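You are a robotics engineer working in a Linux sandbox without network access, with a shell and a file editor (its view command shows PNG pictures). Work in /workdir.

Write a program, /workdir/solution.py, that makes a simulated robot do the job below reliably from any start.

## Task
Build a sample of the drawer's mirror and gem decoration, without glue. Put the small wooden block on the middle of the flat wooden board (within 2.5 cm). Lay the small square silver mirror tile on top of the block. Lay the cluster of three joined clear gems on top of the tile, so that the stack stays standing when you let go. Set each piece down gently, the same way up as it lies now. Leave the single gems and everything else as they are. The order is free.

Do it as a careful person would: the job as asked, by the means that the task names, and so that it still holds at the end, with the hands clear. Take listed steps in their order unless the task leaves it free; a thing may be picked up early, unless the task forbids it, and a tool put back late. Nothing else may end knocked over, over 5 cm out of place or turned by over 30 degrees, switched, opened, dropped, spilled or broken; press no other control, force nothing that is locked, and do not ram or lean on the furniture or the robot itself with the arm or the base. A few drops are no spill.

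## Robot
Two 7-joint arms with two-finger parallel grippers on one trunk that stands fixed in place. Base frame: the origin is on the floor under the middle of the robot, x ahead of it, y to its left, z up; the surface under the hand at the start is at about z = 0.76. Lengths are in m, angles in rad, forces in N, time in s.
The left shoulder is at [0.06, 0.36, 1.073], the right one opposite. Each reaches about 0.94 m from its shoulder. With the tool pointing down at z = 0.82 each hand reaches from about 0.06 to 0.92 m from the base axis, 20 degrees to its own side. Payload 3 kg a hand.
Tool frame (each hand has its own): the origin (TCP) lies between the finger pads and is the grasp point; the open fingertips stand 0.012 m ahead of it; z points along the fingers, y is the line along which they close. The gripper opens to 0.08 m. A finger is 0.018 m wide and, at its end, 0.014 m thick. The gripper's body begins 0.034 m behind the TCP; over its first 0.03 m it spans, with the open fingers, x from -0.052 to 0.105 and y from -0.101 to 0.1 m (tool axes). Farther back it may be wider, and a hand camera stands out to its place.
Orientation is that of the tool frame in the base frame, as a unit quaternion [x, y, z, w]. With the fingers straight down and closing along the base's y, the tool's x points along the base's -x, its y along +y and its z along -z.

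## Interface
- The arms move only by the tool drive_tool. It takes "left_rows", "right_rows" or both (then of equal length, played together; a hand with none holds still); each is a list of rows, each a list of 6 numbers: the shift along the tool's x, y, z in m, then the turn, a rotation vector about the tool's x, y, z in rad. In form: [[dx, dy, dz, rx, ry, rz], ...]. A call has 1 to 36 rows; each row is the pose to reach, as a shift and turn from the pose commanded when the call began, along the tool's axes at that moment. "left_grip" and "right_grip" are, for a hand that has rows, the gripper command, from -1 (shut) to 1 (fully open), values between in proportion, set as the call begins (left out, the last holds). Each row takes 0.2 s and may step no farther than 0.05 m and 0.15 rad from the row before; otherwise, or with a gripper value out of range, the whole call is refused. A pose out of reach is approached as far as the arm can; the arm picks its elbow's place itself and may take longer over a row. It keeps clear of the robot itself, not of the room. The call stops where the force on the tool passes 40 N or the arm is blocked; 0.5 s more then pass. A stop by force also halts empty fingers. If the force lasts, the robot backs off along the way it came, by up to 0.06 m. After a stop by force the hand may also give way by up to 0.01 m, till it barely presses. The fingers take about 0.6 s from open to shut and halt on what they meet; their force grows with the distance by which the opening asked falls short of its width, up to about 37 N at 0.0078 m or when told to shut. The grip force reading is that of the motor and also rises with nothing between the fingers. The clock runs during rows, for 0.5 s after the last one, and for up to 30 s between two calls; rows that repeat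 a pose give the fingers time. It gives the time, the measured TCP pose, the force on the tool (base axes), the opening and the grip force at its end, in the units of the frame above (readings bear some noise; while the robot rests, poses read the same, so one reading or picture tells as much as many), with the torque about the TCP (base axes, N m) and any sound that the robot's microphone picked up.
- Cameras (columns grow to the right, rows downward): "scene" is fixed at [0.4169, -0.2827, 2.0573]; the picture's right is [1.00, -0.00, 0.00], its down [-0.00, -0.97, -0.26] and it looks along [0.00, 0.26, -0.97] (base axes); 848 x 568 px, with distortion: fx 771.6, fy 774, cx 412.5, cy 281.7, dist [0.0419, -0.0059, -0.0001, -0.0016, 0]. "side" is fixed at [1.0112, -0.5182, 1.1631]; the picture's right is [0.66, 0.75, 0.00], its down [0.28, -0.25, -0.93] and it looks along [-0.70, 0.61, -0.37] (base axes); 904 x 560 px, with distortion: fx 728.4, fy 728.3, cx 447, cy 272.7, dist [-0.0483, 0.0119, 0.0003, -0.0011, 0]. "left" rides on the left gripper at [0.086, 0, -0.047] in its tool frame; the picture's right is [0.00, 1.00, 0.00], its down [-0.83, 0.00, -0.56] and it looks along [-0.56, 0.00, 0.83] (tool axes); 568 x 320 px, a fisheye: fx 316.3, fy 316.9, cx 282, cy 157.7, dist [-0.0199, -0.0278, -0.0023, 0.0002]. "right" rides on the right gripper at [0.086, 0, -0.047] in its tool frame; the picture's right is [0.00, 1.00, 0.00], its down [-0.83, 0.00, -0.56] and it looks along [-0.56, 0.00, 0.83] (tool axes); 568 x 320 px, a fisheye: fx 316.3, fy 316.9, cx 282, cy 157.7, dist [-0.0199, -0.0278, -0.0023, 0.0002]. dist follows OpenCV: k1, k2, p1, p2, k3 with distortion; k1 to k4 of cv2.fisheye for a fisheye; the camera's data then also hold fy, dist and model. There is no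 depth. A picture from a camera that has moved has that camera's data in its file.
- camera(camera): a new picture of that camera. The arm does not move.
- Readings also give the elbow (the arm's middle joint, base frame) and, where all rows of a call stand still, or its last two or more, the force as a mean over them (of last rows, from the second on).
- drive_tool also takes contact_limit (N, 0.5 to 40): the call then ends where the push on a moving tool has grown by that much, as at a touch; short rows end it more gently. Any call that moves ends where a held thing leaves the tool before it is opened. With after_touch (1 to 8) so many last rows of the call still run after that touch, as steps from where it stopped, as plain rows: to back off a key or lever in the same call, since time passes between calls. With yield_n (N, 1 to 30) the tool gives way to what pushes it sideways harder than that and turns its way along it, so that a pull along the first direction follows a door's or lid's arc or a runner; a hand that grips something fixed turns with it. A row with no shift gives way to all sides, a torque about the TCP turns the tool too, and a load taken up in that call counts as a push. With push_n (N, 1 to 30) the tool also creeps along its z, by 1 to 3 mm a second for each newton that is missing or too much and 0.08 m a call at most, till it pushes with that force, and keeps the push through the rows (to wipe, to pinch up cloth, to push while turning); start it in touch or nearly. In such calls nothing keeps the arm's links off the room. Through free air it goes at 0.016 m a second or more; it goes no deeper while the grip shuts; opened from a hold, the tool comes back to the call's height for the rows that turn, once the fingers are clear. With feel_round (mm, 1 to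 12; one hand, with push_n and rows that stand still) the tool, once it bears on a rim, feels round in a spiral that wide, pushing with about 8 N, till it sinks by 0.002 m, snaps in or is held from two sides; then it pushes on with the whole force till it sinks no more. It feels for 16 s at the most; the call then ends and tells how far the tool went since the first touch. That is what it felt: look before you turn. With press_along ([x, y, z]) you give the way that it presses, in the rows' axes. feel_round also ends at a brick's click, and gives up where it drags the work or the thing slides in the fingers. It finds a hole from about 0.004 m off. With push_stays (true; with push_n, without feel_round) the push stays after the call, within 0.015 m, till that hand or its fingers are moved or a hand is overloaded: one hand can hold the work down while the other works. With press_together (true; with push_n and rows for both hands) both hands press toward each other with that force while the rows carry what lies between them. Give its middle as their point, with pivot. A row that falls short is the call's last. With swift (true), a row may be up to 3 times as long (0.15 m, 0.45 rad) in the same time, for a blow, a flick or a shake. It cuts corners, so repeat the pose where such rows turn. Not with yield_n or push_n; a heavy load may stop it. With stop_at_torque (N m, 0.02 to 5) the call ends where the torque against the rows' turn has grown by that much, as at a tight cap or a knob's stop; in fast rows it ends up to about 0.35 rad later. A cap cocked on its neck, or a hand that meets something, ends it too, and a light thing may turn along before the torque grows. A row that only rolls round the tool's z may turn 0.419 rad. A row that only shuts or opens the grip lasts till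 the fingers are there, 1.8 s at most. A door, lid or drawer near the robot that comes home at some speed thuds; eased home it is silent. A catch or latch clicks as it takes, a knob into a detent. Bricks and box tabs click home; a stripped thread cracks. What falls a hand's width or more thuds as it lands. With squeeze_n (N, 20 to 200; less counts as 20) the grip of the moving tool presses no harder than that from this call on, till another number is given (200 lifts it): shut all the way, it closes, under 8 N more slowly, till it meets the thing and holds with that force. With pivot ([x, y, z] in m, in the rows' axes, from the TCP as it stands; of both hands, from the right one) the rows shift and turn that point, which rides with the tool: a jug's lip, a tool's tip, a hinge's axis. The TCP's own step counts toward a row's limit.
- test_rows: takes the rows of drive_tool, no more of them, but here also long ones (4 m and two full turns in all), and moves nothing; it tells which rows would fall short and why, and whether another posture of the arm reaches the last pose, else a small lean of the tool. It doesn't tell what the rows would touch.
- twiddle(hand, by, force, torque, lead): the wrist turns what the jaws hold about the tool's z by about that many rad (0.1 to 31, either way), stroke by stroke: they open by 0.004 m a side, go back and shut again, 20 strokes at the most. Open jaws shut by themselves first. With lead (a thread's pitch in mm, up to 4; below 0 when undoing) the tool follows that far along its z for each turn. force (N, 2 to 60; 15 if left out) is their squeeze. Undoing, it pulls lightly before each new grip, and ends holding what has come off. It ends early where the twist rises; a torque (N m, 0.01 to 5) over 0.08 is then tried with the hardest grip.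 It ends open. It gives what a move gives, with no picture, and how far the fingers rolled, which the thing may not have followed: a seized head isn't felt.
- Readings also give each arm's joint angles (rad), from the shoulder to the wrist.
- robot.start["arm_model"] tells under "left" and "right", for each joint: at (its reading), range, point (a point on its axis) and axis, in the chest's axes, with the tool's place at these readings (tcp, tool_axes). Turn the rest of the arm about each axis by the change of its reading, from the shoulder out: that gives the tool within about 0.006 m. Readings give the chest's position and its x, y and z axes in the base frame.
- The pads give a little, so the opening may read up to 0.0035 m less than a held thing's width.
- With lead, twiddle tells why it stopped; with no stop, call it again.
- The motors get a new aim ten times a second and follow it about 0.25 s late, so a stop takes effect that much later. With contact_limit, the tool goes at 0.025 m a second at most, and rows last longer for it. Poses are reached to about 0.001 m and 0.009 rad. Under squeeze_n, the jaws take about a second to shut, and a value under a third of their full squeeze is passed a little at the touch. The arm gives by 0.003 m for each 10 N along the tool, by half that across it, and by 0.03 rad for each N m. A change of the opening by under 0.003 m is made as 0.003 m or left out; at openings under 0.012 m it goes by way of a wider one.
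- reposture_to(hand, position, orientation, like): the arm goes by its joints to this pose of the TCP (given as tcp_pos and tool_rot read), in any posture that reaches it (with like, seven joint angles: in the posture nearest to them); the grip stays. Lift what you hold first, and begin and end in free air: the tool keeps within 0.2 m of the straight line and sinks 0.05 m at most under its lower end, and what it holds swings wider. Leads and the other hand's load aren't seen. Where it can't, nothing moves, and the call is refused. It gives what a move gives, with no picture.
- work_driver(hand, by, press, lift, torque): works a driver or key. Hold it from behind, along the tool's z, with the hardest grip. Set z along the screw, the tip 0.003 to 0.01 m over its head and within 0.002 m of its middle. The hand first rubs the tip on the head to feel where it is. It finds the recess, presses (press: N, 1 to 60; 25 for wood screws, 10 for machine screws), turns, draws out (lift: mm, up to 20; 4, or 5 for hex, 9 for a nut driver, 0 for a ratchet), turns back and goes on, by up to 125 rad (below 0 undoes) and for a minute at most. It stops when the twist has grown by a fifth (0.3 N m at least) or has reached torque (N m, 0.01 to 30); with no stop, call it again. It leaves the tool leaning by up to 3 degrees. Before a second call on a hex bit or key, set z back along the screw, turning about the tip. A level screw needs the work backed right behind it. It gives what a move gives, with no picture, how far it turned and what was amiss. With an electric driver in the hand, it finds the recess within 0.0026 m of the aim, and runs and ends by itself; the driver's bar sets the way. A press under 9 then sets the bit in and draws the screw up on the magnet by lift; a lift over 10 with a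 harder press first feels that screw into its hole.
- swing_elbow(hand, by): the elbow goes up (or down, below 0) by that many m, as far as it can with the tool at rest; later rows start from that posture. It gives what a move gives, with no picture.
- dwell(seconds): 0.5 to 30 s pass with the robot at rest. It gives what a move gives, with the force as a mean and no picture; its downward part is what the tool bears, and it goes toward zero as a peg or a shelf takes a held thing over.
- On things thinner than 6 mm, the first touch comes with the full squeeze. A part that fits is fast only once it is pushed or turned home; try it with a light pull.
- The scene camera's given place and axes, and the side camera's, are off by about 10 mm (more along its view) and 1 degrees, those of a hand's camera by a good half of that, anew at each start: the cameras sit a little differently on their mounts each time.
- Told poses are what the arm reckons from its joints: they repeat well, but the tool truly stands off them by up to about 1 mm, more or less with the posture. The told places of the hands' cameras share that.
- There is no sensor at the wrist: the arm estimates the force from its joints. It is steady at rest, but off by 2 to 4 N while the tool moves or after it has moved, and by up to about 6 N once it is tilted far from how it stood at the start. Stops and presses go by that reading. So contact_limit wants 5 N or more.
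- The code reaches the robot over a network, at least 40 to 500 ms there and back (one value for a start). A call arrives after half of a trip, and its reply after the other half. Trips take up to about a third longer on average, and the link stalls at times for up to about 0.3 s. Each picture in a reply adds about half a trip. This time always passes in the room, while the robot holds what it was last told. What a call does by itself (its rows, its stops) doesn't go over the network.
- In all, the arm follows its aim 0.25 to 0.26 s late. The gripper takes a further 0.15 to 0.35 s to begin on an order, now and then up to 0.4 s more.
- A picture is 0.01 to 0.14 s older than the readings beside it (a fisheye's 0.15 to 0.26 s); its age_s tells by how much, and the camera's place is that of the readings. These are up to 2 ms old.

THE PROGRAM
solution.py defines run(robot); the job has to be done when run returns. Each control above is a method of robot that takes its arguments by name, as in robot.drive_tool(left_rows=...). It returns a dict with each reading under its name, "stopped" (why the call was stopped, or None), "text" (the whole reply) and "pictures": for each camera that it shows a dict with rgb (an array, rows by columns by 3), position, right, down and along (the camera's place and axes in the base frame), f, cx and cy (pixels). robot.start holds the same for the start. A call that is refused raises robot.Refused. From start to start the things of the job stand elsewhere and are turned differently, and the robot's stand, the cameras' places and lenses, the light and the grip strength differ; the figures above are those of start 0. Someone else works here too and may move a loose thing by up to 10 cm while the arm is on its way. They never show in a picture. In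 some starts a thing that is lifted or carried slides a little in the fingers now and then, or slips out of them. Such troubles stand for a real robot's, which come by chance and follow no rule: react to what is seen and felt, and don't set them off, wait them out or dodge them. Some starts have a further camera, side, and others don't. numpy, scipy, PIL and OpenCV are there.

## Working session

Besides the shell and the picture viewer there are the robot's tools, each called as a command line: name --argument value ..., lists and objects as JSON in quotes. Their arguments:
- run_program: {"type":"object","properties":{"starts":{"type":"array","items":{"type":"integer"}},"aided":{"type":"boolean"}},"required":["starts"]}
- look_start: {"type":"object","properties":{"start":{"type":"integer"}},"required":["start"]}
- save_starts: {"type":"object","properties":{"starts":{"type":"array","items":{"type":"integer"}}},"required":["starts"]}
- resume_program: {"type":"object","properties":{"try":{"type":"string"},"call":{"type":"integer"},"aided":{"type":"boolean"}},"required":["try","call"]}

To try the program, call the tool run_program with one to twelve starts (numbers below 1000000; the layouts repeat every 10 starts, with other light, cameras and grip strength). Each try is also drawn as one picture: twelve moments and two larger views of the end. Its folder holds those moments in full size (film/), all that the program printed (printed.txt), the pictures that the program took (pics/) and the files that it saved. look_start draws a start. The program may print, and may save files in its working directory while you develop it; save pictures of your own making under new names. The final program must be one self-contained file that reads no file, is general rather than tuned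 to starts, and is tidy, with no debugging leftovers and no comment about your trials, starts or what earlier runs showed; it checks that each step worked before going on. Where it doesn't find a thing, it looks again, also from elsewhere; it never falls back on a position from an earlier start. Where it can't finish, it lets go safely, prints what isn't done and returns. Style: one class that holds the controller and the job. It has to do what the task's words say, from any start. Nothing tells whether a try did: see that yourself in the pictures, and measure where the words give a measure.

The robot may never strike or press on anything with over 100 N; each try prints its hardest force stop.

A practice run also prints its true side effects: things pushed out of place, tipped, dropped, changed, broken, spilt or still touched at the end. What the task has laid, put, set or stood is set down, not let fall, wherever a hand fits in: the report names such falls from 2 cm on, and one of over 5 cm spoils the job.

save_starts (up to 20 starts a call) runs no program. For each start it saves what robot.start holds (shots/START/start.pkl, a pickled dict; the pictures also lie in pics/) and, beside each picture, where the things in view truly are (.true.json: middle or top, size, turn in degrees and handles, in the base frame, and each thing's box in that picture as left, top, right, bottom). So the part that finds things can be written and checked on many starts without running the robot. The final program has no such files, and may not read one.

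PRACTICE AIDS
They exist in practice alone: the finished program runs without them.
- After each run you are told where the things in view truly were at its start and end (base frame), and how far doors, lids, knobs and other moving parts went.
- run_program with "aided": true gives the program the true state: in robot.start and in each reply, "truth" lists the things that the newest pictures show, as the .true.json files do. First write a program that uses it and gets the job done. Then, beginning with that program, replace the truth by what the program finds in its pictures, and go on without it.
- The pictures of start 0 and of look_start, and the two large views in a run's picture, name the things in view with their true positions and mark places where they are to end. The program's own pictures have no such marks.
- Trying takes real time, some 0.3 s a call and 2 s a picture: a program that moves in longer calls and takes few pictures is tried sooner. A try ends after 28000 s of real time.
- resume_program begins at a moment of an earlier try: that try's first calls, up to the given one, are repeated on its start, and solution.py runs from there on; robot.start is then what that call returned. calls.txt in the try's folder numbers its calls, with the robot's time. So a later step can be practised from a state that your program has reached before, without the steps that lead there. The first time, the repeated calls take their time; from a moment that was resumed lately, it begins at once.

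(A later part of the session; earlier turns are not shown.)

```bash
cd /workdir; ls -la . dev runs; cat dev/base.py dev/data.py dev/mont.py dev/tl.py
```

```text
.:
total 36
drwxr-xr-x  7 agent agent 4096 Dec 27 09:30 .
drwxr-xr-x 22 root  root  4096 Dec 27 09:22 ..
drwxr-xr-x  2 agent agent 4096 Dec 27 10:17 dev
drwxr-xr-x  2 agent agent 4096 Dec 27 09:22 pics
drwxr-xr-x 15 agent agent 4096 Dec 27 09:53 runs
drwxr-xr-x 42 agent agent 4096 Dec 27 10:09 shots
-rw-r--r--  1 agent agent 4531 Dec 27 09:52 solution.py
drwxr-xr-x  3 agent agent 4096 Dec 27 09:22 start0

dev:
total 60
drwxr-xr-x 2 agent agent 4096 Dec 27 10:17 .
drwxr-xr-x 7 agent agent 4096 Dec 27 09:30 ..
-rw-r--r-- 1 agent agent 2102 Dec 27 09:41 base.py
-rw-r--r-- 1 agent agent 1586 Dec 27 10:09 data.py
-rw-r--r-- 1 agent agent  750 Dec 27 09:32 mont.py
-rw-r--r-- 1 agent agent 1053 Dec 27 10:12 mounts.pkl
-rw-r--r-- 1 agent agent 1217 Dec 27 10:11 t1.py
-rw-r--r-- 1 agent agent  605 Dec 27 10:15 t2.py
-rw-r--r-- 1 agent agent  519 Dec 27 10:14 t3.py
-rw-r--r-- 1 agent agent 1342 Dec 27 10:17 t4.py
-rw-r--r-- 1 agent agent  820 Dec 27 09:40 tl.py
-rw-r--r-- 1 agent agent 6964 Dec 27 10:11 v1.py
-rw-r--r-- 1 agent agent 7230 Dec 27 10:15 v2.py

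runs:
total 60
drwxr-xr-x 15 agent agent 4096 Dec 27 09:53 .
drwxr-xr-x  7 agent agent 4096 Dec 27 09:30 ..
drwxr-xr-x  4 agent agent 4096 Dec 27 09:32 002_start0
drwxr-xr-x  4 agent agent 4096 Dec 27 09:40 003_start0
drwxr-xr-x  4 agent agent 4096 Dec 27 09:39 003_start1
drwxr-xr-x  4 agent agent 4096 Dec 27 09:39 003_start2
drwxr-xr-x  4 agent agent 4096 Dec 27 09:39 003_start3
drwxr-xr-x  4 agent agent 4096 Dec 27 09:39 003_start4
drwxr-xr-x  4 agent agent 4096 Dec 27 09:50 004_start0
drwxr-xr-x  4 agent agent 4096 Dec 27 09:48 004_start1
drwxr-xr-x  4 agent agent 4096 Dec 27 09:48 004_start6
drwxr-xr-x  4 agent agent 4096 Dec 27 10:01 005_start0
drwxr-xr-x  4 agent agent 4096 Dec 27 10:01 005_start3
drwxr-xr-x  4 agent agent 4096 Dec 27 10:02 005_start5
drwxr-xr-x  4 agent agent 4096 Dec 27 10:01 005_start7
import numpy as np, cv2, pickle
from scipy.spatial.transform import Rotation as Rot
DOWN=np.diag([-1.,1,-1])
def rz(a): return Rot.from_rotvec([0,0,a]).as_matrix()
class B:
    verbose=False
    def __init__(s,robot):
        s.r=robot; s.last=robot.start; s.log=[]; s.truth={}
        s.note(robot.start,'start')
    def note(s,o,tag=''):
        for k in o:
            if k not in('pictures','text','truth'): s.last={**s.last,k:o[k]}
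        t=o.get('truth')
        if t:
            th=t['things'] if isinstance(t,dict) and 'things' in t else t
            try:
                for x in th: s.truth[x['name']]=x
            except Exception as e: print('truth?',repr(t)[:500])
        s.log.append((tag,dict(o),dict(s.truth)))
        return o
    def pose(s,h): return np.array(s.last[h+'_tcp_pos']),Rot.from_quat(s.last[h+'_tool_rot']).as_matrix()
    def rows(s,h,p,R,step=0.04,ang=0.12):
        p0,R0=s.pose(h)
        d=R0.T@(np.array(p)-p0); w=Rot.from_matrix(R0.T@R).as_rotvec()
        n=int(max(1,np.ceil(np.linalg.norm(d)/step),np.ceil(np.linalg.norm(w)/ang)))
        return [list(map(float,np.r_[d,w]*(i+1)/n)) for i in range(n)]
    def go(s,h,p,yaw=0,grip=None,step=0.04,hold=1,tag='',R=None,**k):
        rows=s.rows(h,p,rz(yaw)@DOWN if R is None else R,step); rows+=[rows[-1]]*hold
        a={h+'_rows':rows,**k}
        if grip is not None: a[h+'_grip']=grip
        o=s.note(s.r.drive_tool(**a),tag)
        s.show(h,o,tag,p)
        return o
    def show(s,h,o,tag,p=None):
        if s.verbose: print(tag,h,'t',o['time_s'],'aim',None if p is None else np.round(p,4),'at',o[h+'_tcp_pos'],o[h+'_tool_rot'],'F',o[h+'_ft_force'],'w',o[h+'_width'],o[h+'_gripper_force'],'stop',o['stopped'],list(o.get('pictures',{})))
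    def still(s,h,n=2,grip=None,tag='',**k):
        a={h+'_rows':[[0]*6]*n,**k}
        if grip is not None: a[h+'_grip']=grip
        o=s.note(s.r.drive_tool(**a),tag); s.show(h,o,tag); return o
    def cam(s,c,tag=''):
        return s.note(s.r.camera(camera=c),tag)
    def save(s): pickle.dump(s.log,open('log.pkl','wb'))
def wrap(a,m): return (a+m/2)%m-m/2
import pickle,glob,json,numpy as np,cv2
NAMES={'wooden block':'block','mirror tile':'tile','gem cluster':'cluster','trial board':'board'}
def shots(ids=None):
    for d in sorted(glob.glob('/workdir/shots/*'),key=lambda s:int(s.split('/')[-1])):
        i=int(d.split('/')[-1])
        if ids is not None and i not in ids: continue
        s=pickle.load(open(d+'/start.pkl','rb'))
        for c,p in s['pictures'].items():
            th=json.load(open(f'{d}/pics/000_{c}.true.json'))['things']
            yield i,c,p,{NAMES.get(t['name'],t['name']):t for t in th},s
def run(d):
    L=pickle.load(open(d+'/log.pkl','rb')); last={}
    for i,(tag,o,tr) in enumerate(L):
        if 'time_s' in o: last=o
        for c,p in o.get('pictures',{}).items():
            t=o.get('truth') or []
            t=t['things'] if isinstance(t,dict) else t
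            yield i,tag,c,p,{NAMES.get(x['name'],x['name']):x for x in t},last
def proj(p,X):
    v=(X-p['position'])@np.array([p['right'],p['down'],p['along']]).T; k=p['dist']
    if p['model']=='fisheye':
        r=np.hypot(v[...,0],v[...,1]); th=np.arctan2(r,v[...,2])
        d=th*(1+k[0]*th**2+k[1]*th**4+k[2]*th**6+k[3]*th**8)/np.maximum(r,1e-9)
    else:
        r2=(v[...,0]**2+v[...,1]**2)/v[...,2]**2; d=(1+k[0]*r2+k[1]*r2**2)/v[...,2]
    return (p['cx']+p['f']*d*v[...,0]).astype('f4'),(p['cy']+p['fy']*d*v[...,1]).astype('f4')
def ortho(p,c,half,res,z):
    g=np.arange(-half,half,res)
    X=np.stack(np.broadcast_arrays(c[0]+g[None],c[1]-g[:,None],z),-1)
    return cv2.remap(p['rgb'],*proj(p,X),cv2.INTER_CUBIC)[...,::-1].copy()
import sys,pickle,cv2,numpy as np
def mont(ims,cols=3,out='/tmp/m.png'):
    h=max(i.shape[0] for i in ims); w=max(i.shape[1] for i in ims)
    ims=[cv2.copyMakeBorder(i,0,h-i.shape[0],0,w-i.shape[1],0) for i in ims]
    while len(ims)%cols: ims.append(np.zeros_like(ims[0]))
    cv2.imwrite(out,np.vstack([np.hstack(ims[i:i+cols]) for i in range(0,len(ims),cols)]))
if __name__=='__main__':
    L=pickle.load(open(sys.argv[1]+'/log.pkl','rb')); ims=[]
    for tag,o,tr in L[1:]:
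        for c,p in o.get('pictures',{}).items():
            if c in('left','right') and (len(sys.argv)<3 or any(k in tag for k in sys.argv[2:])):
                im=p['rgb'][...,::-1].copy(); cv2.putText(im,tag,(4,14),0,0.5,(0,255,255),1); ims.append(im)
    mont(ims)
import sys,pickle
L=pickle.load(open(sys.argv[1]+'/log.pkl','rb')); prev={}; pp={}
a=float(sys.argv[2]) if len(sys.argv)>2 else 0; b=float(sys.argv[3]) if len(sys.argv)>3 else 1e9; t=0
for tag,o,tr in L:
    s=''
    if 'time_s' in o:
        t=o['time_s']
        for h in('left','right'):
            k=(o[h+'_tcp_pos'],o[h+'_width'])
            if h in pp and (max(abs(x-y) for x,y in zip(k[0],pp[h][0]))>0.0005 or abs(k[1]-pp[h][1])>0.0005): s+=f' {h[0]} {k[0]} w{k[1]}'
            pp[h]=k
        if o['stopped']: s+=' STOP '+o['stopped'][:70]
    for n in('wooden block','trial board','mirror tile','gem cluster'):
        if n in tr:
            k=(tr[n]['centre'],tr[n]['yaw'],tr[n]['tilt'])
            if prev.get(n)!=k: s+=f' | {n.split()[1]} {k}'
            prev[n]=k
    if s and a<=t<=b: print(t,tag,s)
```

```bash
cd /workdir; cat dev/v1.py dev/v2.py; cat solution.py
```

```text
from types import SimpleNamespace
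import cv2
import numpy as np
from scipy.optimize import least_squares
from scipy.spatial.transform import Rotation
TABLE=0.76
BOARD=np.array([0.200,0.110,0.009])
class V:
    def __init__(self): self.mount={}
    def make_view(self, picture, camera, state=None):
        rgb = picture["rgb"].astype(np.float32)
        red, green, blue = np.moveaxis(np.log(rgb + 16), 2, 0)
        light, warm = (red + green + blue) / 3, red - blue
        bright = light > np.percentile(light, 60)
        view = SimpleNamespace(
            camera=camera, lens=picture, size=rgb.shape[1::-1],
            told=(np.array([picture[k] for k in ("right", "down", "along")]), np.array(picture["position"])),
            colour=np.dstack([light - np.median(light[bright]), warm - np.percentile(warm[bright], 15), green - (red + blue) / 2]),
            yellow=rgb[..., 0] - rgb[..., 2], free=np.ones(light.shape, np.float32), slopes={})
        view.axes, view.origin = view.told
        view.free[:2] = view.free[-2:] = view.free[:, :2] = view.free[:, -2:] = 0
        if camera in ('left','right'):
            self.remount(view, self.mount.get(camera, np.zeros(6)))
            tcp=np.array(state[camera+'_tcp_pos']); R=Rotation.from_quat(state[camera+'_tool_rot']).as_matrix(); w=state[camera+'_width']
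            m=0.001 if camera in self.mount else 0.006
            for side in (-1,1):
                box=np.array([(x,side*(w/2+y),z) for x in (-0.009-m,0.009+m) for y,z in ((-m,0.012+m),(0.014+m,0.012+m),(0.034+m,-0.03),(-m,-0.03))])
                cv2.fillConvexPoly(view.free,cv2.convexHull(np.round(self.project(view,tcp+box@R.T)).astype(np.int32)),0)
        return view
    @staticmethod
    def remount(view, mount):
        axes, origin = view.told
        view.axes = Rotation.from_rotvec(mount[:3]).as_matrix() @ axes
        view.origin = origin + mount[3:] @ axes
    @staticmethod
    def project(view, points):
        x, y, z = np.moveaxis(((points - view.origin) @ view.axes.T).astype(np.float32), -1, 0)
        lens = view.lens; k = [float(v) for v in lens["dist"]]
        if lens["model"] == "fisheye":
            r = np.maximum(np.hypot(x, y), 1e-9)
            a = np.minimum(np.arctan2(r, z), 1.3)
            s = a * a
            gain = a * (1 + s * (k[0] + s * (k[1] + s * (k[2] + s * k[3])))) / r
        else:
            z = np.maximum(z, 1e-3)
            s = np.minimum((x * x + y * y) / (z * z), 1)
            gain = (1 + s * (k[0] + s * k[1])) / z
        return np.stack([lens["cx"] + lens["f"] * gain * x, lens["cy"] + lens["fy"] * gain * y], -1)
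    @staticmethod
    def sample(image, pixels):
        flat = pixels.reshape(-1, 2).astype(np.float32)
        padded = np.pad(flat, ((0, -len(flat) % 512), (0, 0))).reshape(-1, 512, 2)
        values = cv2.remap(image, padded, None, cv2.INTER_LINEAR)
        return values.reshape(-1, *image.shape[2:])[:len(flat)].reshape(*pixels.shape[:-1], *image.shape[2:])
    def plan(self, view, centre, reach, cell, z):
        n=np.round(np.broadcast_to(reach,2)/cell).astype(int)
        x,y=np.meshgrid(centre[0]+cell*np.arange(-n[0],n[0]+1),centre[1]+cell*np.arange(-n[1],n[1]+1))
        grid=np.dstack([x,y,np.full_like(x,z)])
        px=self.project(view,grid)
        return grid,self.sample(view.colour,px),(self.sample(view.free,px)>0.99).astype(np.float32)
    @staticmethod
    def woodiness(colour):
        return np.clip((colour[...,1]-0.1)/0.25,0,1)*np.clip((colour[...,0]+1.15)/0.4,0,1)
    @staticmethod
    def mean_over(values, seen, shape):
        shape=shape.astype(np.float32)/shape.sum()
        f=lambda a: cv2.filter2D(a,-1,shape,borderType=cv2.BORDER_CONSTANT)
        share=f(seen)
        return f(values*seen)/np.maximum(share,0.5)
    def search_board(self, view, centre, reach):
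        cell=0.004
        grid,colour,seen=self.plan(view,centre,np.add(reach,0.13),cell,TABLE+BOARD[2])
        wood=self.woodiness(colour)
        x,y=np.meshgrid(*[cell*np.arange(-34,35)]*2)
        best=(-1,None)
        for yaw in np.radians(np.arange(0,180,5)):
            u,v=x*np.cos(yaw)+y*np.sin(yaw),y*np.cos(yaw)-x*np.sin(yaw)
            out=np.maximum(abs(u)-BOARD[0]/2,abs(v)-BOARD[1]/2)
            score=self.mean_over(wood,seen,out<0)-self.mean_over(wood,seen,(out>0)&(out<0.02))
            i=np.unravel_index(score.argmax(),score.shape)
            if score[i]>best[0]: best=(score[i],np.array([*grid[i][:2],yaw]))
        return best
    @staticmethod
    def board_sides(pose):
        a=pose[2]+np.arange(4)*np.pi/2
        return np.c_[np.cos(a),np.sin(a)],np.tile(BOARD[:2]/2,2)
    def board_rim(self, view, pose, slack):
        normals,half=self.board_sides(pose)
        side=np.repeat(np.arange(4),[20,36,20,36])
        t=np.concatenate([np.linspace(-0.92,0.92,n) for n in (20,36,20,36)])
        base=pose[:2]+normals[side]*half[side,None]+normals[(side+1)%4]*(t*half[(side+1)%4])[:,None]
        steps=np.arange(-slack-0.003,slack+0.003,0.0002)
        xy=base[:,None]+steps[:,None]*normals[side][:,None]
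        points=np.dstack([xy,np.full(xy.shape[:2],TABLE+BOARD[2])])
        px=self.project(view,points)
        line=cv2.GaussianBlur(self.sample(cv2.GaussianBlur(view.yellow,(0,0),0.8),px),(13,1),2)
        drop=(line[:,:-8]-line[:,8:])*(self.sample(cv2.erode(view.free,np.ones((7,7))),px)[:,4:-4]>0.99)
        at=drop.argmax(1); k=np.arange(len(at))
        good=(drop[k,at]>12)&(at>5)&(at<drop.shape[1]-6)
        found=points[k,at+4][good]
        return (found-view.origin)@view.axes.T,side[good]
    def rim_misfit(self, view, pose, rays, side):
        d=rays@view.axes
        xy=view.origin[:2]+d[:,:2]*((TABLE+BOARD[2]-view.origin[2])/d[:,2:])
        normals,half=self.board_sides(pose)
        return ((xy-pose[:2])*normals[side]).sum(1)-half[side]
    def fit_board(self, view, pose, slacks=(0.012,0.004)):
        for slack in slacks:
            rays,side=self.board_rim(view,pose,slack)
            if len(side)<20: return None
            guess=pose
            fit=least_squares(lambda p:np.r_[self.rim_misfit(view,p,rays,side)/0.001,(p-guess)*[50,50,5]],pose,loss='soft_l1',x_scale=[0.01,0.01,0.1])
            pose=fit.x
        e=self.rim_misfit(view,pose,rays,side)
        return pose,np.bincount(side[abs(e)<0.001],minlength=4),np.median(abs(e))
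    def solve_mount(self, views, poses):
        p=np.r_[np.zeros(6),poses[0]]
        rims=[self.board_rim(v,q,0.008) for v,q in zip(views,poses)]
        def misfit(p):
            for v in views: self.remount(v,p[:6])
            return [self.rim_misfit(v,p[6:],*r) for v,r in zip(views,rims)]
        for slack in (0.002,0.002,None):
            p=least_squares(lambda p:np.r_[np.concatenate(misfit(p))/0.0005,p[:3]/0.01,p[3:6]/0.007],p,loss='soft_l1',x_scale=0.01).x
            e=misfit(p)
            if slack: rims=[self.board_rim(v,p[6:],slack) for v in views]
        return p[:6],p[6:],[(len(x),np.median(abs(x))) for x in e]
from v1 import *
HEIGHT={'block':0.024,'tile':0.002,'cluster':0.006}
PERIOD={'block':np.pi/2,'tile':np.pi/2,'cluster':2*np.pi/3}
GEM_R,GEM_OUT=0.010,0.0118
class V2(V):
    @staticmethod
    def outline(piece):
        """Edges as (start, end, normal a, normal b): seen when either face is turned to the camera."""
        edges=[]
        up=np.array([0,0,1.])
        if piece=='cluster':
            for g in np.arange(3)*2*np.pi/3:
                a=g+np.radians(np.linspace(-120,120,9))
                ring=np.c_[GEM_OUT*np.cos(g)+GEM_R*np.cos(a),GEM_OUT*np.sin(g)+GEM_R*np.sin(a),np.full(9,0.001)]
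                edges+=[(p,q,up,up) for p,q in zip(ring[:-1],ring[1:])]
            return np.array(edges)
        for k in range(4):
            n=np.array([np.cos(k*np.pi/2),np.sin(k*np.pi/2),0]); t=np.cross(up,n)
            def side(half,z,a,b): 
                m=n*half+up*z
                edges.append((m-t*half*0.9,m,a,b)); edges.append((m,m+t*half*0.9,a,b))
            if piece=='block':
                side(0.011,0.024,up,up); side(0.011,0,n,n)
                c=(n+t)*0.011
                edges.append((c+up*0.002,c+up*0.022,n,t))
            else:
                side(0.012,0.001,up,up); side(0.0106,0.002,up,up)
        return np.array(edges)
    def slopes(self, view, blur):
        blur=2**(np.round(2*np.log2(max(blur,0.7)))/2)
        if blur not in view.slopes:
            soft=cv2.GaussianBlur(view.colour,(0,0),blur)
            gain=2.5*np.hypot(blur,1)/2
            view.slopes[blur]=[cv2.Sobel(soft,-1,*d,ksize=1)*np.float32(gain) for d in((1,0),(0,1))]
        return view.slopes[blur]
    def grain(self, view):
        if not hasattr(view,'grain'):
            gx,gy=self.slopes(view,0.7)
            view.grain=np.clip(np.hypot(gx[...,0],gy[...,0])/0.2,0,1)
        return view.grain
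    @staticmethod
    def placed(points, poses):
        c,s=np.cos(poses[:,3]),np.sin(poses[:,3]); o,z=np.ones_like(c),np.zeros_like(c)
        R=np.array([[c,s,z],[-s,c,z],[z,z,o]]).transpose(2,0,1)
        return (points.reshape(-1,3)@R+poses[:,None,:3]).reshape(len(poses),*points.shape)
    def match(self, view, piece, poses, blur, detail=False):
        model=self.outline(piece)
        edges=self.placed(model,poses)
        ends=self.project(view,edges[:,:,:2])
        eye=view.origin-edges[:,:,0]
        facing=((edges[:,:,2:]-poses[:,None,None,:3])*eye[:,:,None]).sum(-1).max(-1)>0.05*np.linalg.norm(eye,axis=-1)
        run=ends[:,:,1]-ends[:,:,0]; length=np.linalg.norm(run,axis=-1)+1e-6
        n=4 if piece!='cluster' else 2
        px=ends[:,:,:1]+run[:,:,None]*((np.arange(n,dtype=np.float32)+0.5)/n)[:,None]
        scale=view.lens['f']/np.linalg.norm(view.origin-poses[0,:3])
        gx,gy=self.slopes(view,blur*scale)
        across=(self.sample(gx,px).mean(2)*run[...,1:]-self.sample(gy,px).mean(2)*run[...,:1])/length[...,None]
        e=np.linalg.norm(across,axis=-1)
        w=facing*(self.sample(view.free,px).min(2)>0.99)*np.minimum(length/(0.008*scale),1)
        s=np.log1p(np.minimum(e,0.5)/0.03)/np.log1p(0.5/0.03)
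        total=(facing*np.minimum(length/(0.008*scale),1)).sum(1)
        score=((s*w).sum(1)+0.3*(total-w.sum(1)))/total
        if piece=='cluster':
            g=np.arange(3)*2*np.pi/3; a=g[:,None]+np.radians(np.linspace(-100,100,9))
            def ring(r,z): return np.dstack([GEM_OUT*np.cos(g)[:,None]+r*np.cos(a),GEM_OUT*np.sin(g)[:,None]+r*np.sin(a),np.full(a.shape,z)]).reshape(-1,3)
            def mean(points):
                px=self.project(view,self.placed(points,poses)); f=self.sample(view.free,px)>0.99
                return (self.sample(cv2.GaussianBlur(self.grain(view),(0,0),max(0.5,blur*scale)),px)*f).sum(1)/np.maximum(f.sum(1),1)
            inside=mean(np.r_[ring(0.008,0.002),ring(0.004,0.004)]); outside=mean(ring(0.0135,0.001))
            score=0.5*score+0.5*(inside-outside)
        if detail: return e,w,score
        return score
    def fit(self, view, piece, guess, reach, turn=None):
        def grid(centre,reach,step,turn,dturn):
            d=np.arange(-round(reach/step),round(reach/step)+1)*step
            a=np.arange(-round(turn/dturn),round(turn/dturn)+1)*dturn
            return centre+np.stack(np.meshgrid(d,d,[0],a),-1).reshape(-1,4)
        poses=grid(np.array(guess),reach,0.0015,PERIOD[piece]/2 if turn is None else turn,0.13)
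        score=self.match(view,piece,poses,0.001)
        best=(-1,None)
        for _ in range(3):
            pose=poses[score.argmax()]
            score[np.linalg.norm((poses-pose)*[1,1,0,0.01],axis=1)<0.0028]=-1
            for step,blur in((0.0006,0.0005),(0.0002,0.0003)):
                near=grid(pose,2*step,step,2*step/0.014,step/0.014)
                s=self.match(view,piece,near,blur); pose=near[s.argmax()]
            if s.max()>best[0]: best=(s.max(),pose)
        return best
    def candidates(self, view, piece, centre, reach, level, count=3):
        cell=0.001 if view.camera in('left','right') else 0.0015
        grid,colour,seen=self.plan(view,centre,np.add(reach,0.04),cell,level+HEIGHT[piece]/2)
        k=int(0.04/cell); x,y=np.meshgrid(*[cell*np.arange(-k,k+1)]*2); r=np.hypot(x,y)
        soft=cv2.GaussianBlur(colour,(0,0),0.8)
        gx,gy=cv2.Sobel(soft,-1,1,0,ksize=1),cv2.Sobel(soft,-1,0,1,ksize=1)
        seen=cv2.erode(seen,np.ones((5,5)))
        wood=self.woodiness(colour)
        grain=np.clip(np.hypot(gx[...,0],gy[...,0])/0.12,0,1)
        if piece=='block':
            score=self.mean_over(wood,seen,r<0.011)-self.mean_over(wood,seen,(r>0.027)&(r<0.037))
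        elif piece=='cluster':
            score=self.mean_over(grain*(1-wood),seen,r<0.018)-self.mean_over(grain,seen,(r>0.026)&(r<0.038))
        else:
            score=np.zeros_like(seen)
            k=int(0.015/cell); xs,ys=np.meshgrid(*[cell*np.arange(-k,k+1)]*2)
            for yaw in np.radians(np.arange(0,90,10)):
                total=0
                for a in (yaw,yaw+np.pi/2):
                    c,s=np.cos(a),np.sin(a)
                    u,v=xs*c+ys*s,ys*c-xs*s
                    across=(gx*np.float32(c)+gy*np.float32(s))*seen[...,None]
                    line=(np.exp(-0.5*(u/(0.5*cell))**2)*(abs(v)<0.009)).astype(np.float32)
                    along=np.linalg.norm(gy*np.float32(c)-gx*np.float32(s),axis=2)
                    e=np.maximum(np.linalg.norm(cv2.filter2D(across,-1,line/line.sum()),axis=2)-0.7*cv2.filter2D(along,-1,line/line.sum()),0)
                    e=np.log1p(np.minimum(cv2.dilate(e,np.ones((2,2))),0.2)/0.01)
                    for sign in(-1,1):
                        total=total+1/(0.2+cv2.warpAffine(e,np.array([[1,0,sign*c*0.011/cell],[0,1,sign*s*0.011/cell]]),e.shape[::-1]))
                score=np.maximum(score,4/total/3.2)
            score=score-self.mean_over(wood,seen,r<0.009)*0.5
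            score=score-0.5*self.mean_over(np.maximum(grain,colour[...,0]<-0.9),seen,(r>0.02)&(r<0.032))
        score[(abs(grid[...,:2]-centre[:2])>reach).any(-1)|(seen<1)]=-1
        out=[]
        for _ in range(count):
            i=np.unravel_index(score.argmax(),score.shape)
            out.append((score[i],grid[i][:2].copy()))
            score[np.linalg.norm(grid[...,:2]-grid[i][:2],axis=-1)<0.025]=-1
        return out
import numpy as np, cv2, pickle
from scipy.spatial.transform import Rotation as Rot
DOWN=np.diag([-1.,1,-1])
def rz(a): return Rot.from_rotvec([0,0,a]).as_matrix()
class B:
    verbose=False
    def __init__(s,robot):
        s.r=robot; s.last=robot.start; s.log=[]; s.truth={}
        s.note(robot.start,'start')
    def note(s,o,tag=''):
        for k in o:
            if k not in('pictures','text','truth'): s.last={**s.last,k:o[k]}
        t=o.get('truth')
        if t:
            th=t['things'] if isinstance(t,dict) and 'things' in t else t
            try:
                for x in th: s.truth[x['name']]=x
            except Exception as e: print('truth?',repr(t)[:500])
        s.log.append((tag,dict(o),dict(s.truth)))
        return o
    def pose(s,h): return np.array(s.last[h+'_tcp_pos']),Rot.from_quat(s.last[h+'_tool_rot']).as_matrix()
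    def rows(s,h,p,R,step=0.04,ang=0.12):
        p0,R0=s.pose(h)
        d=R0.T@(np.array(p)-p0); w=Rot.from_matrix(R0.T@R).as_rotvec()
        n=int(max(1,np.ceil(np.linalg.norm(d)/step),np.ceil(np.linalg.norm(w)/ang)))
        return [list(map(float,np.r_[d,w]*(i+1)/n)) for i in range(n)]
    def go(s,h,p,yaw=0,grip=None,step=0.04,hold=1,tag='',R=None,**k):
        rows=s.rows(h,p,rz(yaw)@DOWN if R is None else R,step); rows+=[rows[-1]]*hold
        a={h+'_rows':rows,**k}
        if grip is not None: a[h+'_grip']=grip
        o=s.note(s.r.drive_tool(**a),tag)
        s.show(h,o,tag,p)
        return o
    def show(s,h,o,tag,p=None):
        if s.verbose: print(tag,h,'t',o['time_s'],'aim',None if p is None else np.round(p,4),'at',o[h+'_tcp_pos'],o[h+'_tool_rot'],'F',o[h+'_ft_force'],'w',o[h+'_width'],o[h+'_gripper_force'],'stop',o['stopped'],list(o.get('pictures',{})))
    def still(s,h,n=2,grip=None,tag='',**k):
        a={h+'_rows':[[0]*6]*n,**k}
        if grip is not None: a[h+'_grip']=grip
        o=s.note(s.r.drive_tool(**a),tag); s.show(h,o,tag); return o
    def cam(s,c,tag=''):
        return s.note(s.r.camera(camera=c),tag)
    def save(s): pickle.dump(s.log,open('log.pkl','wb'))
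def wrap(a,m): return (a+m/2)%m-m/2
def run(robot):
    b=B(robot)
    W={'blk':0.0198,'til':0.0218,'gem':0.0338}
    def T(n): return np.array(b.truth[n]['centre'])
    def Y(n): return np.radians(b.truth[n]['yaw'])
    def gyaw(n): return wrap(Y(n),np.pi/2) if n!='gem cluster' else wrap(Y(n),np.pi/3)
    def pick(h,n,k):
        for att in range(3):
            for rep in range(3):
                c=T(n); y=gyaw(n); p=c.copy(); p[2]=0.80
                b.go(h,p,y,grip=(0.35 if k=='gem' else 0.0),tag=k); b.cam(h,k+'80')
                if np.linalg.norm(T(n)-c)<0.003: break
            b.go(h,[c[0],c[1],0.776],y)
            b.go(h,[c[0],c[1],0.768],y,contact_limit=5,step=0.001,tag='touch',hold=0)
            o=b.still(h,1,grip=W[k]/0.04-1,squeeze_n=20,tag='grip')
            if o[h+'_width']>W[k]+0.0006: return True
            print('miss',o[h+'_width'],o[h+'_gripper_force'])
            b.still(h,1,grip=0.5)
    try:
        for h,n,k in (('right','mirror tile','til'),('left','gem cluster','gem')):
            c=T(n); b.go(h,[c[0],c[1],0.92],0); b.cam(h,k+'92')
            sg=1 if h=='left' else -1
            home=np.array([0.55,sg*0.27]); lift=0.027
            for rep in range(9):
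                if not pick(h,n,k): break
                p,R=b.pose(h); z0=p[2]; d0=T(n)-p; f=(b.last[h+'_gripper_force'],b.last[h+'_width']); t0=b.truth[n]['tilt']; y0=b.truth[n]['yaw']
                s=''
                for i in range(5):
                    q=[home[0],home[1]+sg*0.08*(i%2),z0+lift] if i else [p[0],p[1],z0+lift]
                    o=b.go(h,q,R=R,step=0.02,tag='carry')
                    d=(T(n)-b.pose(h)[0]-d0)*1000
                    s+=' (%d %d %d)'%tuple(np.round(d)) if np.abs(d).max()>1.6 else ' .'
                    if abs(b.truth[n]['tilt']-t0)>3: s+='t%d'%b.truth[n]['tilt']
                    if o[h+'_width']<W[k]+0.0006 or o['stopped']:
                        b.cam(h,'lost'); s+=f" LOST {bool(o['stopped'])} {o[h+'_width']} {o[h+'_gripper_force']} {b.truth[n]['tilt']} {b.truth[n]['yaw']-y0}"; break
                print(k,f,s)
                p=b.pose(h)[0]
                if 'LOST' not in s:
                    b.go(h,[p[0],p[1],z0+0.003],R=R,step=0.02,tag='set')
                    b.go(h,[p[0],p[1],z0-0.002],R=R,contact_limit=5,step=0.001,hold=0,tag='set')
                b.still(h,1,grip=0.35)
            p,R=b.pose(h); b.go(h,[p[0],p[1],0.95],R=R); b.go(h,[0.35,sg*0.5,1.0],0)
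    finally: b.save()
```

```bash
cd /workdir; python dev/mont.py runs/003_start3 90 80 over set up; cat dev/t4.py dev/t1.py dev/t2.py; python - <<'E'
import pickle
L=pickle.load(open('/workdir/runs/003_start3/log.pkl','rb'))
for tag,o,tr in L[:8]:
    print(tag,[k for k in o],list(o.get('pictures',{})))
print(L[3][1]['text'])
print({k:v for k,v in L[0][1]['pictures']['left'].items() if k!='rgb'})
print(L[-1][2])
E
```

```text
import sys,time; sys.path.insert(0,'dev')
from data import *; from v2 import *; from mont import mont
np.set_printoptions(precision=1,suppress=True,linewidth=160)
M=pickle.load(open('dev/mounts.pkl','rb')); v=V2(); res={}; rng=np.random.default_rng(0)
def centroid(t):
    a=np.radians(t['yaw']); return np.array(t['centre'][:2])+0.00295*np.array([np.cos(a+np.pi/2),np.sin(a+np.pi/2)])
for d in sorted(glob.glob('runs/003*')):
    v.mount={h:M[d,h] for h in('left','right')}
    for i,tag,c,p,t,l in run(d):
        piece={'blk':'block','til':'tile','gem':'cluster'}.get(tag[:3])
        if not piece or piece not in t or t[piece]['tilt']>5 or t[piece]['centre'][2]<0.7: continue
        w=v.make_view(p,c,l); x=t[piece]; c0=centroid(x) if piece=='cluster' else np.array(x['centre'][:2]); y0=np.radians(x['yaw']-90)
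        z=x['centre'][2]-HEIGHT[piece]/2
        t0=time.time(); sc,q=v.fit(w,piece,[*(c0+rng.uniform(-0.005,0.005,2)),z,rng.uniform(0,6)],0.008); dt=time.time()-t0
        fs=[v.fit(w,piece,[*(c0+o),z,0],0.008)[0] for o in([0,0.045],[-0.04,0])] if tag[3:] in('90','80','done') else []
        P=PERIOD[piece]
        res.setdefault(tag,[]).append('%s:%.2f(%.1f %.1f %d)%s'%(d[-1],sc,*(1000*(q[:2]-c0)),np.degrees((q[3]-y0+P/2)%P-P/2),'/%.2f'%max(fs) if fs else ''))
for k,r in res.items(): print(k,' '.join(r[:8]))
print(dt)
import sys,time; sys.path.insert(0,'dev')
from data import *; from v1 import *
np.set_printoptions(precision=2,suppress=True,linewidth=160)
v=V(); out=[]
for i,c,p,t,s in shots():
    if c!='scene': continue
    w=v.make_view(p,c); sc,pose=v.search_board(w,(0.58,0),(0.3,0.45)); f=v.fit_board(w,pose)
    out.append('%d:%.2f/%d'%(i,sc,1000*np.linalg.norm((f[0] if f else pose)[:2]-t['board']['centre'][:2])) if 'board' in t else f'{i}:hidden')
print(' '.join(out))
M={}
for d in sorted(glob.glob('runs/003*')):
    for h in('left','right'):
        vs=[];ps=[]
        for i,tag,c,p,t,l in run(d):
            if c==h and tag.startswith('cal'):
                w=v.make_view(p,c,l); b=t['board']; sc,pose=v.search_board(w,b['centre'],0.1); f=v.fit_board(w,pose)
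                q=f[0]; 
                if ps: q[2]=ps[0][2]+(q[2]-ps[0][2]+np.pi/2)%np.pi-np.pi/2
                vs.append(w); ps.append(q)
        t0=time.time(); m,q,e=v.solve_mount(vs,ps); M[d,h]=m
        print(d,h,np.degrees(m[:3]),m[3:]*1000,'err',(q[:2]-b['centre'][:2])*1000,round((np.degrees(q[2])-b['yaw']+90)%180-90,1),[(n,round(x*1000,2)) for n,x in np.array(e).tolist()],round(time.time()-t0,2))
pickle.dump(M,open('dev/mounts.pkl','wb'))
import sys,time; sys.path.insert(0,'dev')
from data import *; from v2 import *
np.set_printoptions(precision=2,suppress=True,linewidth=160)
v=V2()
for piece in sys.argv[1:]:
  out=[]
  for i,c,p,t,s in shots():
    if c!='scene' or piece not in t: continue
    w=v.make_view(p,c); t0=time.time(); cs=v.candidates(w,piece,np.array([0.58,0]),np.array([0.33,0.62]),0.76,6)
    d=[np.linalg.norm(x-t[piece]['centre'][:2]) for _,x in cs]; k=int(np.argmin(d))
    out.append('%d:%s'%(i,('#%d %.2f/%.2f'%(k,cs[k][0],cs[0 if k else 1][0])) if d[k]<0.05 else 'MISS'))
  print(piece,time.time()-t0,' | '.join(out))
start ['stopped', 'text', 'time_s', 'left_tcp_pos', 'left_tool_rot', 'left_ft_force', 'left_torque', 'left_width', 'left_gripper_force', 'left_joint angles', 'left_elbow', 'right_tcp_pos', 'right_tool_rot', 'right_ft_force', 'right_torque', 'right_width', 'right_gripper_force', 'right_joint angles', 'right_elbow', 'chest position', 'chest axes', 'truth', 'pictures', 'arm_model'] ['scene', 'right', 'left', 'side']
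park ['stopped', 'text', 'time_s', 'left_tcp_pos', 'left_tool_rot', 'left_ft_force', 'left_torque', 'left_width', 'left_gripper_force', 'left_joint angles', 'left_elbow', 'right_tcp_pos', 'right_tool_rot', 'right_ft_force', 'right_torque', 'right_width', 'right_gripper_force', 'right_joint angles', 'right_elbow', "left joints allow a turn about the tool's z of", 'chest position', 'chest axes', 'truth', 'pictures'] []
park ['stopped', 'text', 'time_s', 'left_tcp_pos', 'left_tool_rot', 'left_ft_force', 'left_torque', 'left_width', 'left_gripper_force', 'left_joint angles', 'left_elbow', 'right_tcp_pos', 'right_tool_rot', 'right_ft_force', 'right_torque', 'right_width', 'right_gripper_force', 'right_joint angles', 'right_elbow', "right joints allow a turn about the tool's z of", 'chest position', 'chest axes', 'truth', 'pictures'] []
survey ['stopped', 'text', 'taken', 'truth', 'pictures'] ['scene']
survey ['stopped', 'text', 'time_s', 'left_tcp_pos', 'left_tool_rot', 'left_ft_force', 'left_torque', 'left_width', 'left_gripper_force', 'left_joint angles', 'left_elbow', 'right_tcp_pos', 'right_tool_rot', 'right_ft_force', 'right_torque', 'right_width', 'right_gripper_force', 'right_joint angles', 'right_elbow', "left joints allow a turn about the tool's z of", 'chest position', 'chest axes', 'truth', 'pictures'] []
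survey ['stopped', 'text', 'taken', 'truth', 'pictures'] ['left']
survey ['stopped', 'text', 'time_s', 'left_tcp_pos', 'left_tool_rot', 'left_ft_force', 'left_torque', 'left_width', 'left_gripper_force', 'left_joint angles', 'left_elbow', 'right_tcp_pos', 'right_tool_rot', 'right_ft_force', 'right_torque', 'right_width', 'right_gripper_force', 'right_joint angles', 'right_elbow', "right joints allow a turn about the tool's z of", 'chest position', 'chest axes', 'truth', 'pictures'] []
survey ['stopped', 'text', 'taken', 'truth', 'pictures'] ['right']
taken
{'position': array([0.5395, 0.1277, 1.018 ]), 'right': array([-1.e-04,  1.e+00,  6.e-04]), 'down': array([ 8.271e-01, -3.000e-04,  5.620e-01]), 'along': array([ 5.620e-01,  6.000e-04, -8.272e-01]), 'f': 316.3, 'cx': 282.0, 'cy': 157.7, 'fy': 316.9, 'dist': array([-0.0199, -0.0278, -0.0023,  0.0002]), 'model': 'fisheye', 'age_s': 0.254}
{'wooden block': {'name': 'wooden block', 'centre': [0.52, -0.043, 0.772], 'size': [0.022, 0.022, 0.024], 'yaw': -179.0, 'tilt': 0, 'foot_top_z': [0.76, 0.784]}, 'trial board': {'name': 'trial board', 'centre': [0.442, -0.044, 0.764], 'size': [0.2, 0.11, 0.009], 'yaw': -81.0, 'tilt': 0, 'foot_top_z': [0.76, 0.769]}, 'mirror tile': {'name': 'mirror tile', 'centre': [0.519, -0.043, 0.785], 'size': [0.024, 0.024, 0.002], 'yaw': 91.0, 'tilt': 180, 'foot_top_z': [0.784, 0.786]}, 'gem cluster': {'name': 'gem cluster', 'centre': [0.519, -0.043, 0.789], 'size': [0.04, 0.038, 0.006], 'yaw': -179.0, 'tilt': 0, 'foot_top_z': [0.786, 0.792]}, 'clear gem': {'name': 'clear gem', 'centre': [0.785, 0.227, 0.767], 'size': [0.02, 0.02, 0.006], 'yaw': -128.0, 'tilt': 0, 'foot_top_z': [0.764, 0.769]}, 'white dish': {'name': 'white dish', 'centre': [0.755, 0.225, 0.773], 'size': [0.128, 0.125, 0.025], 'yaw':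 -90.0, 'tilt': 0, 'foot_top_z': [0.76, 0.785]}, 'black gem': {'name': 'black gem', 'centre': [0.732, 0.355, 0.767], 'size': [0.02, 0.02, 0.006], 'yaw': 67.0, 'tilt': 0, 'foot_top_z': [0.764, 0.769]}, 'orange gem': {'name': 'orange gem', 'centre': [0.759, 0.359, 0.767], 'size': [0.02, 0.02, 0.006], 'yaw': -83.0, 'tilt': 0, 'foot_top_z': [0.764, 0.769]}, 'blue dish': {'name': 'blue dish', 'centre': [0.755, 0.375, 0.773], 'size': [0.128, 0.125, 0.025], 'yaw': -90.0, 'tilt': 0, 'foot_top_z': [0.76, 0.785]}, 'glue gun switch': {'name': 'glue gun switch', 'centre': [0.805, -0.502, 0.887], 'moves': 'slides', 'axis': [0.0, 0.81, -0.59], 'now': 0.0, 'shut_open': [0.0, 0.01]}, 'glue stick': {'name': 'glue stick', 'centre': [0.805, -0.552, 0.893], 'size': [0.011, 0.011, 0.1], 'yaw': -90.0, 'tilt': 126, 'foot_top_z': [0.859, 0.927]}, 'hot glue gun': {'name': 'hot glue gun', 'centre': [0.805, -0.528, 0.832], 'size': [0.238, 0.074, 0.142], 'yaw': 90.0, 'tilt': 0, 'foot_top_z': [0.761, 0.903]}, 'glue gun trigger': {'name': 'glue gun trigger', 'centre': [0.805, -0.53, 0.808], 'moves': 'slides', 'axis': [0.0, -0.81, 0.59], 'now': -0.0, 'shut_open': [0.0, 0.014]}, 'silicone mat': {'name': 'silicone mat', 'centre': [0.805, -0.5, 0.761], 'size': [0.25, 0.19, 0.002], 'yaw': -90.0, 'tilt': 0, 'foot_top_z': [0.76, 0.762]}, 'trimmed drawer': {'name': 'trimmed drawer', 'centre': [1.007, -0.1, 0.841], 'size': [0.45, 0.367, 0.161], 'yaw': -90.0, 'tilt': 0, 'foot_top_z': [0.76, 0.921]}, 'hot glue gun cord': {'name': 'hot glue gun cord', 'centre': [0.646, -0.869, 0.771], 'corners': [[0.824, -0.954, 0.763], [0.805, -0.646, 0.79], [0.468, -0.781, 0.763], [0.501, -1.028, 0.815]], 'top_z': 0.9}}
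```

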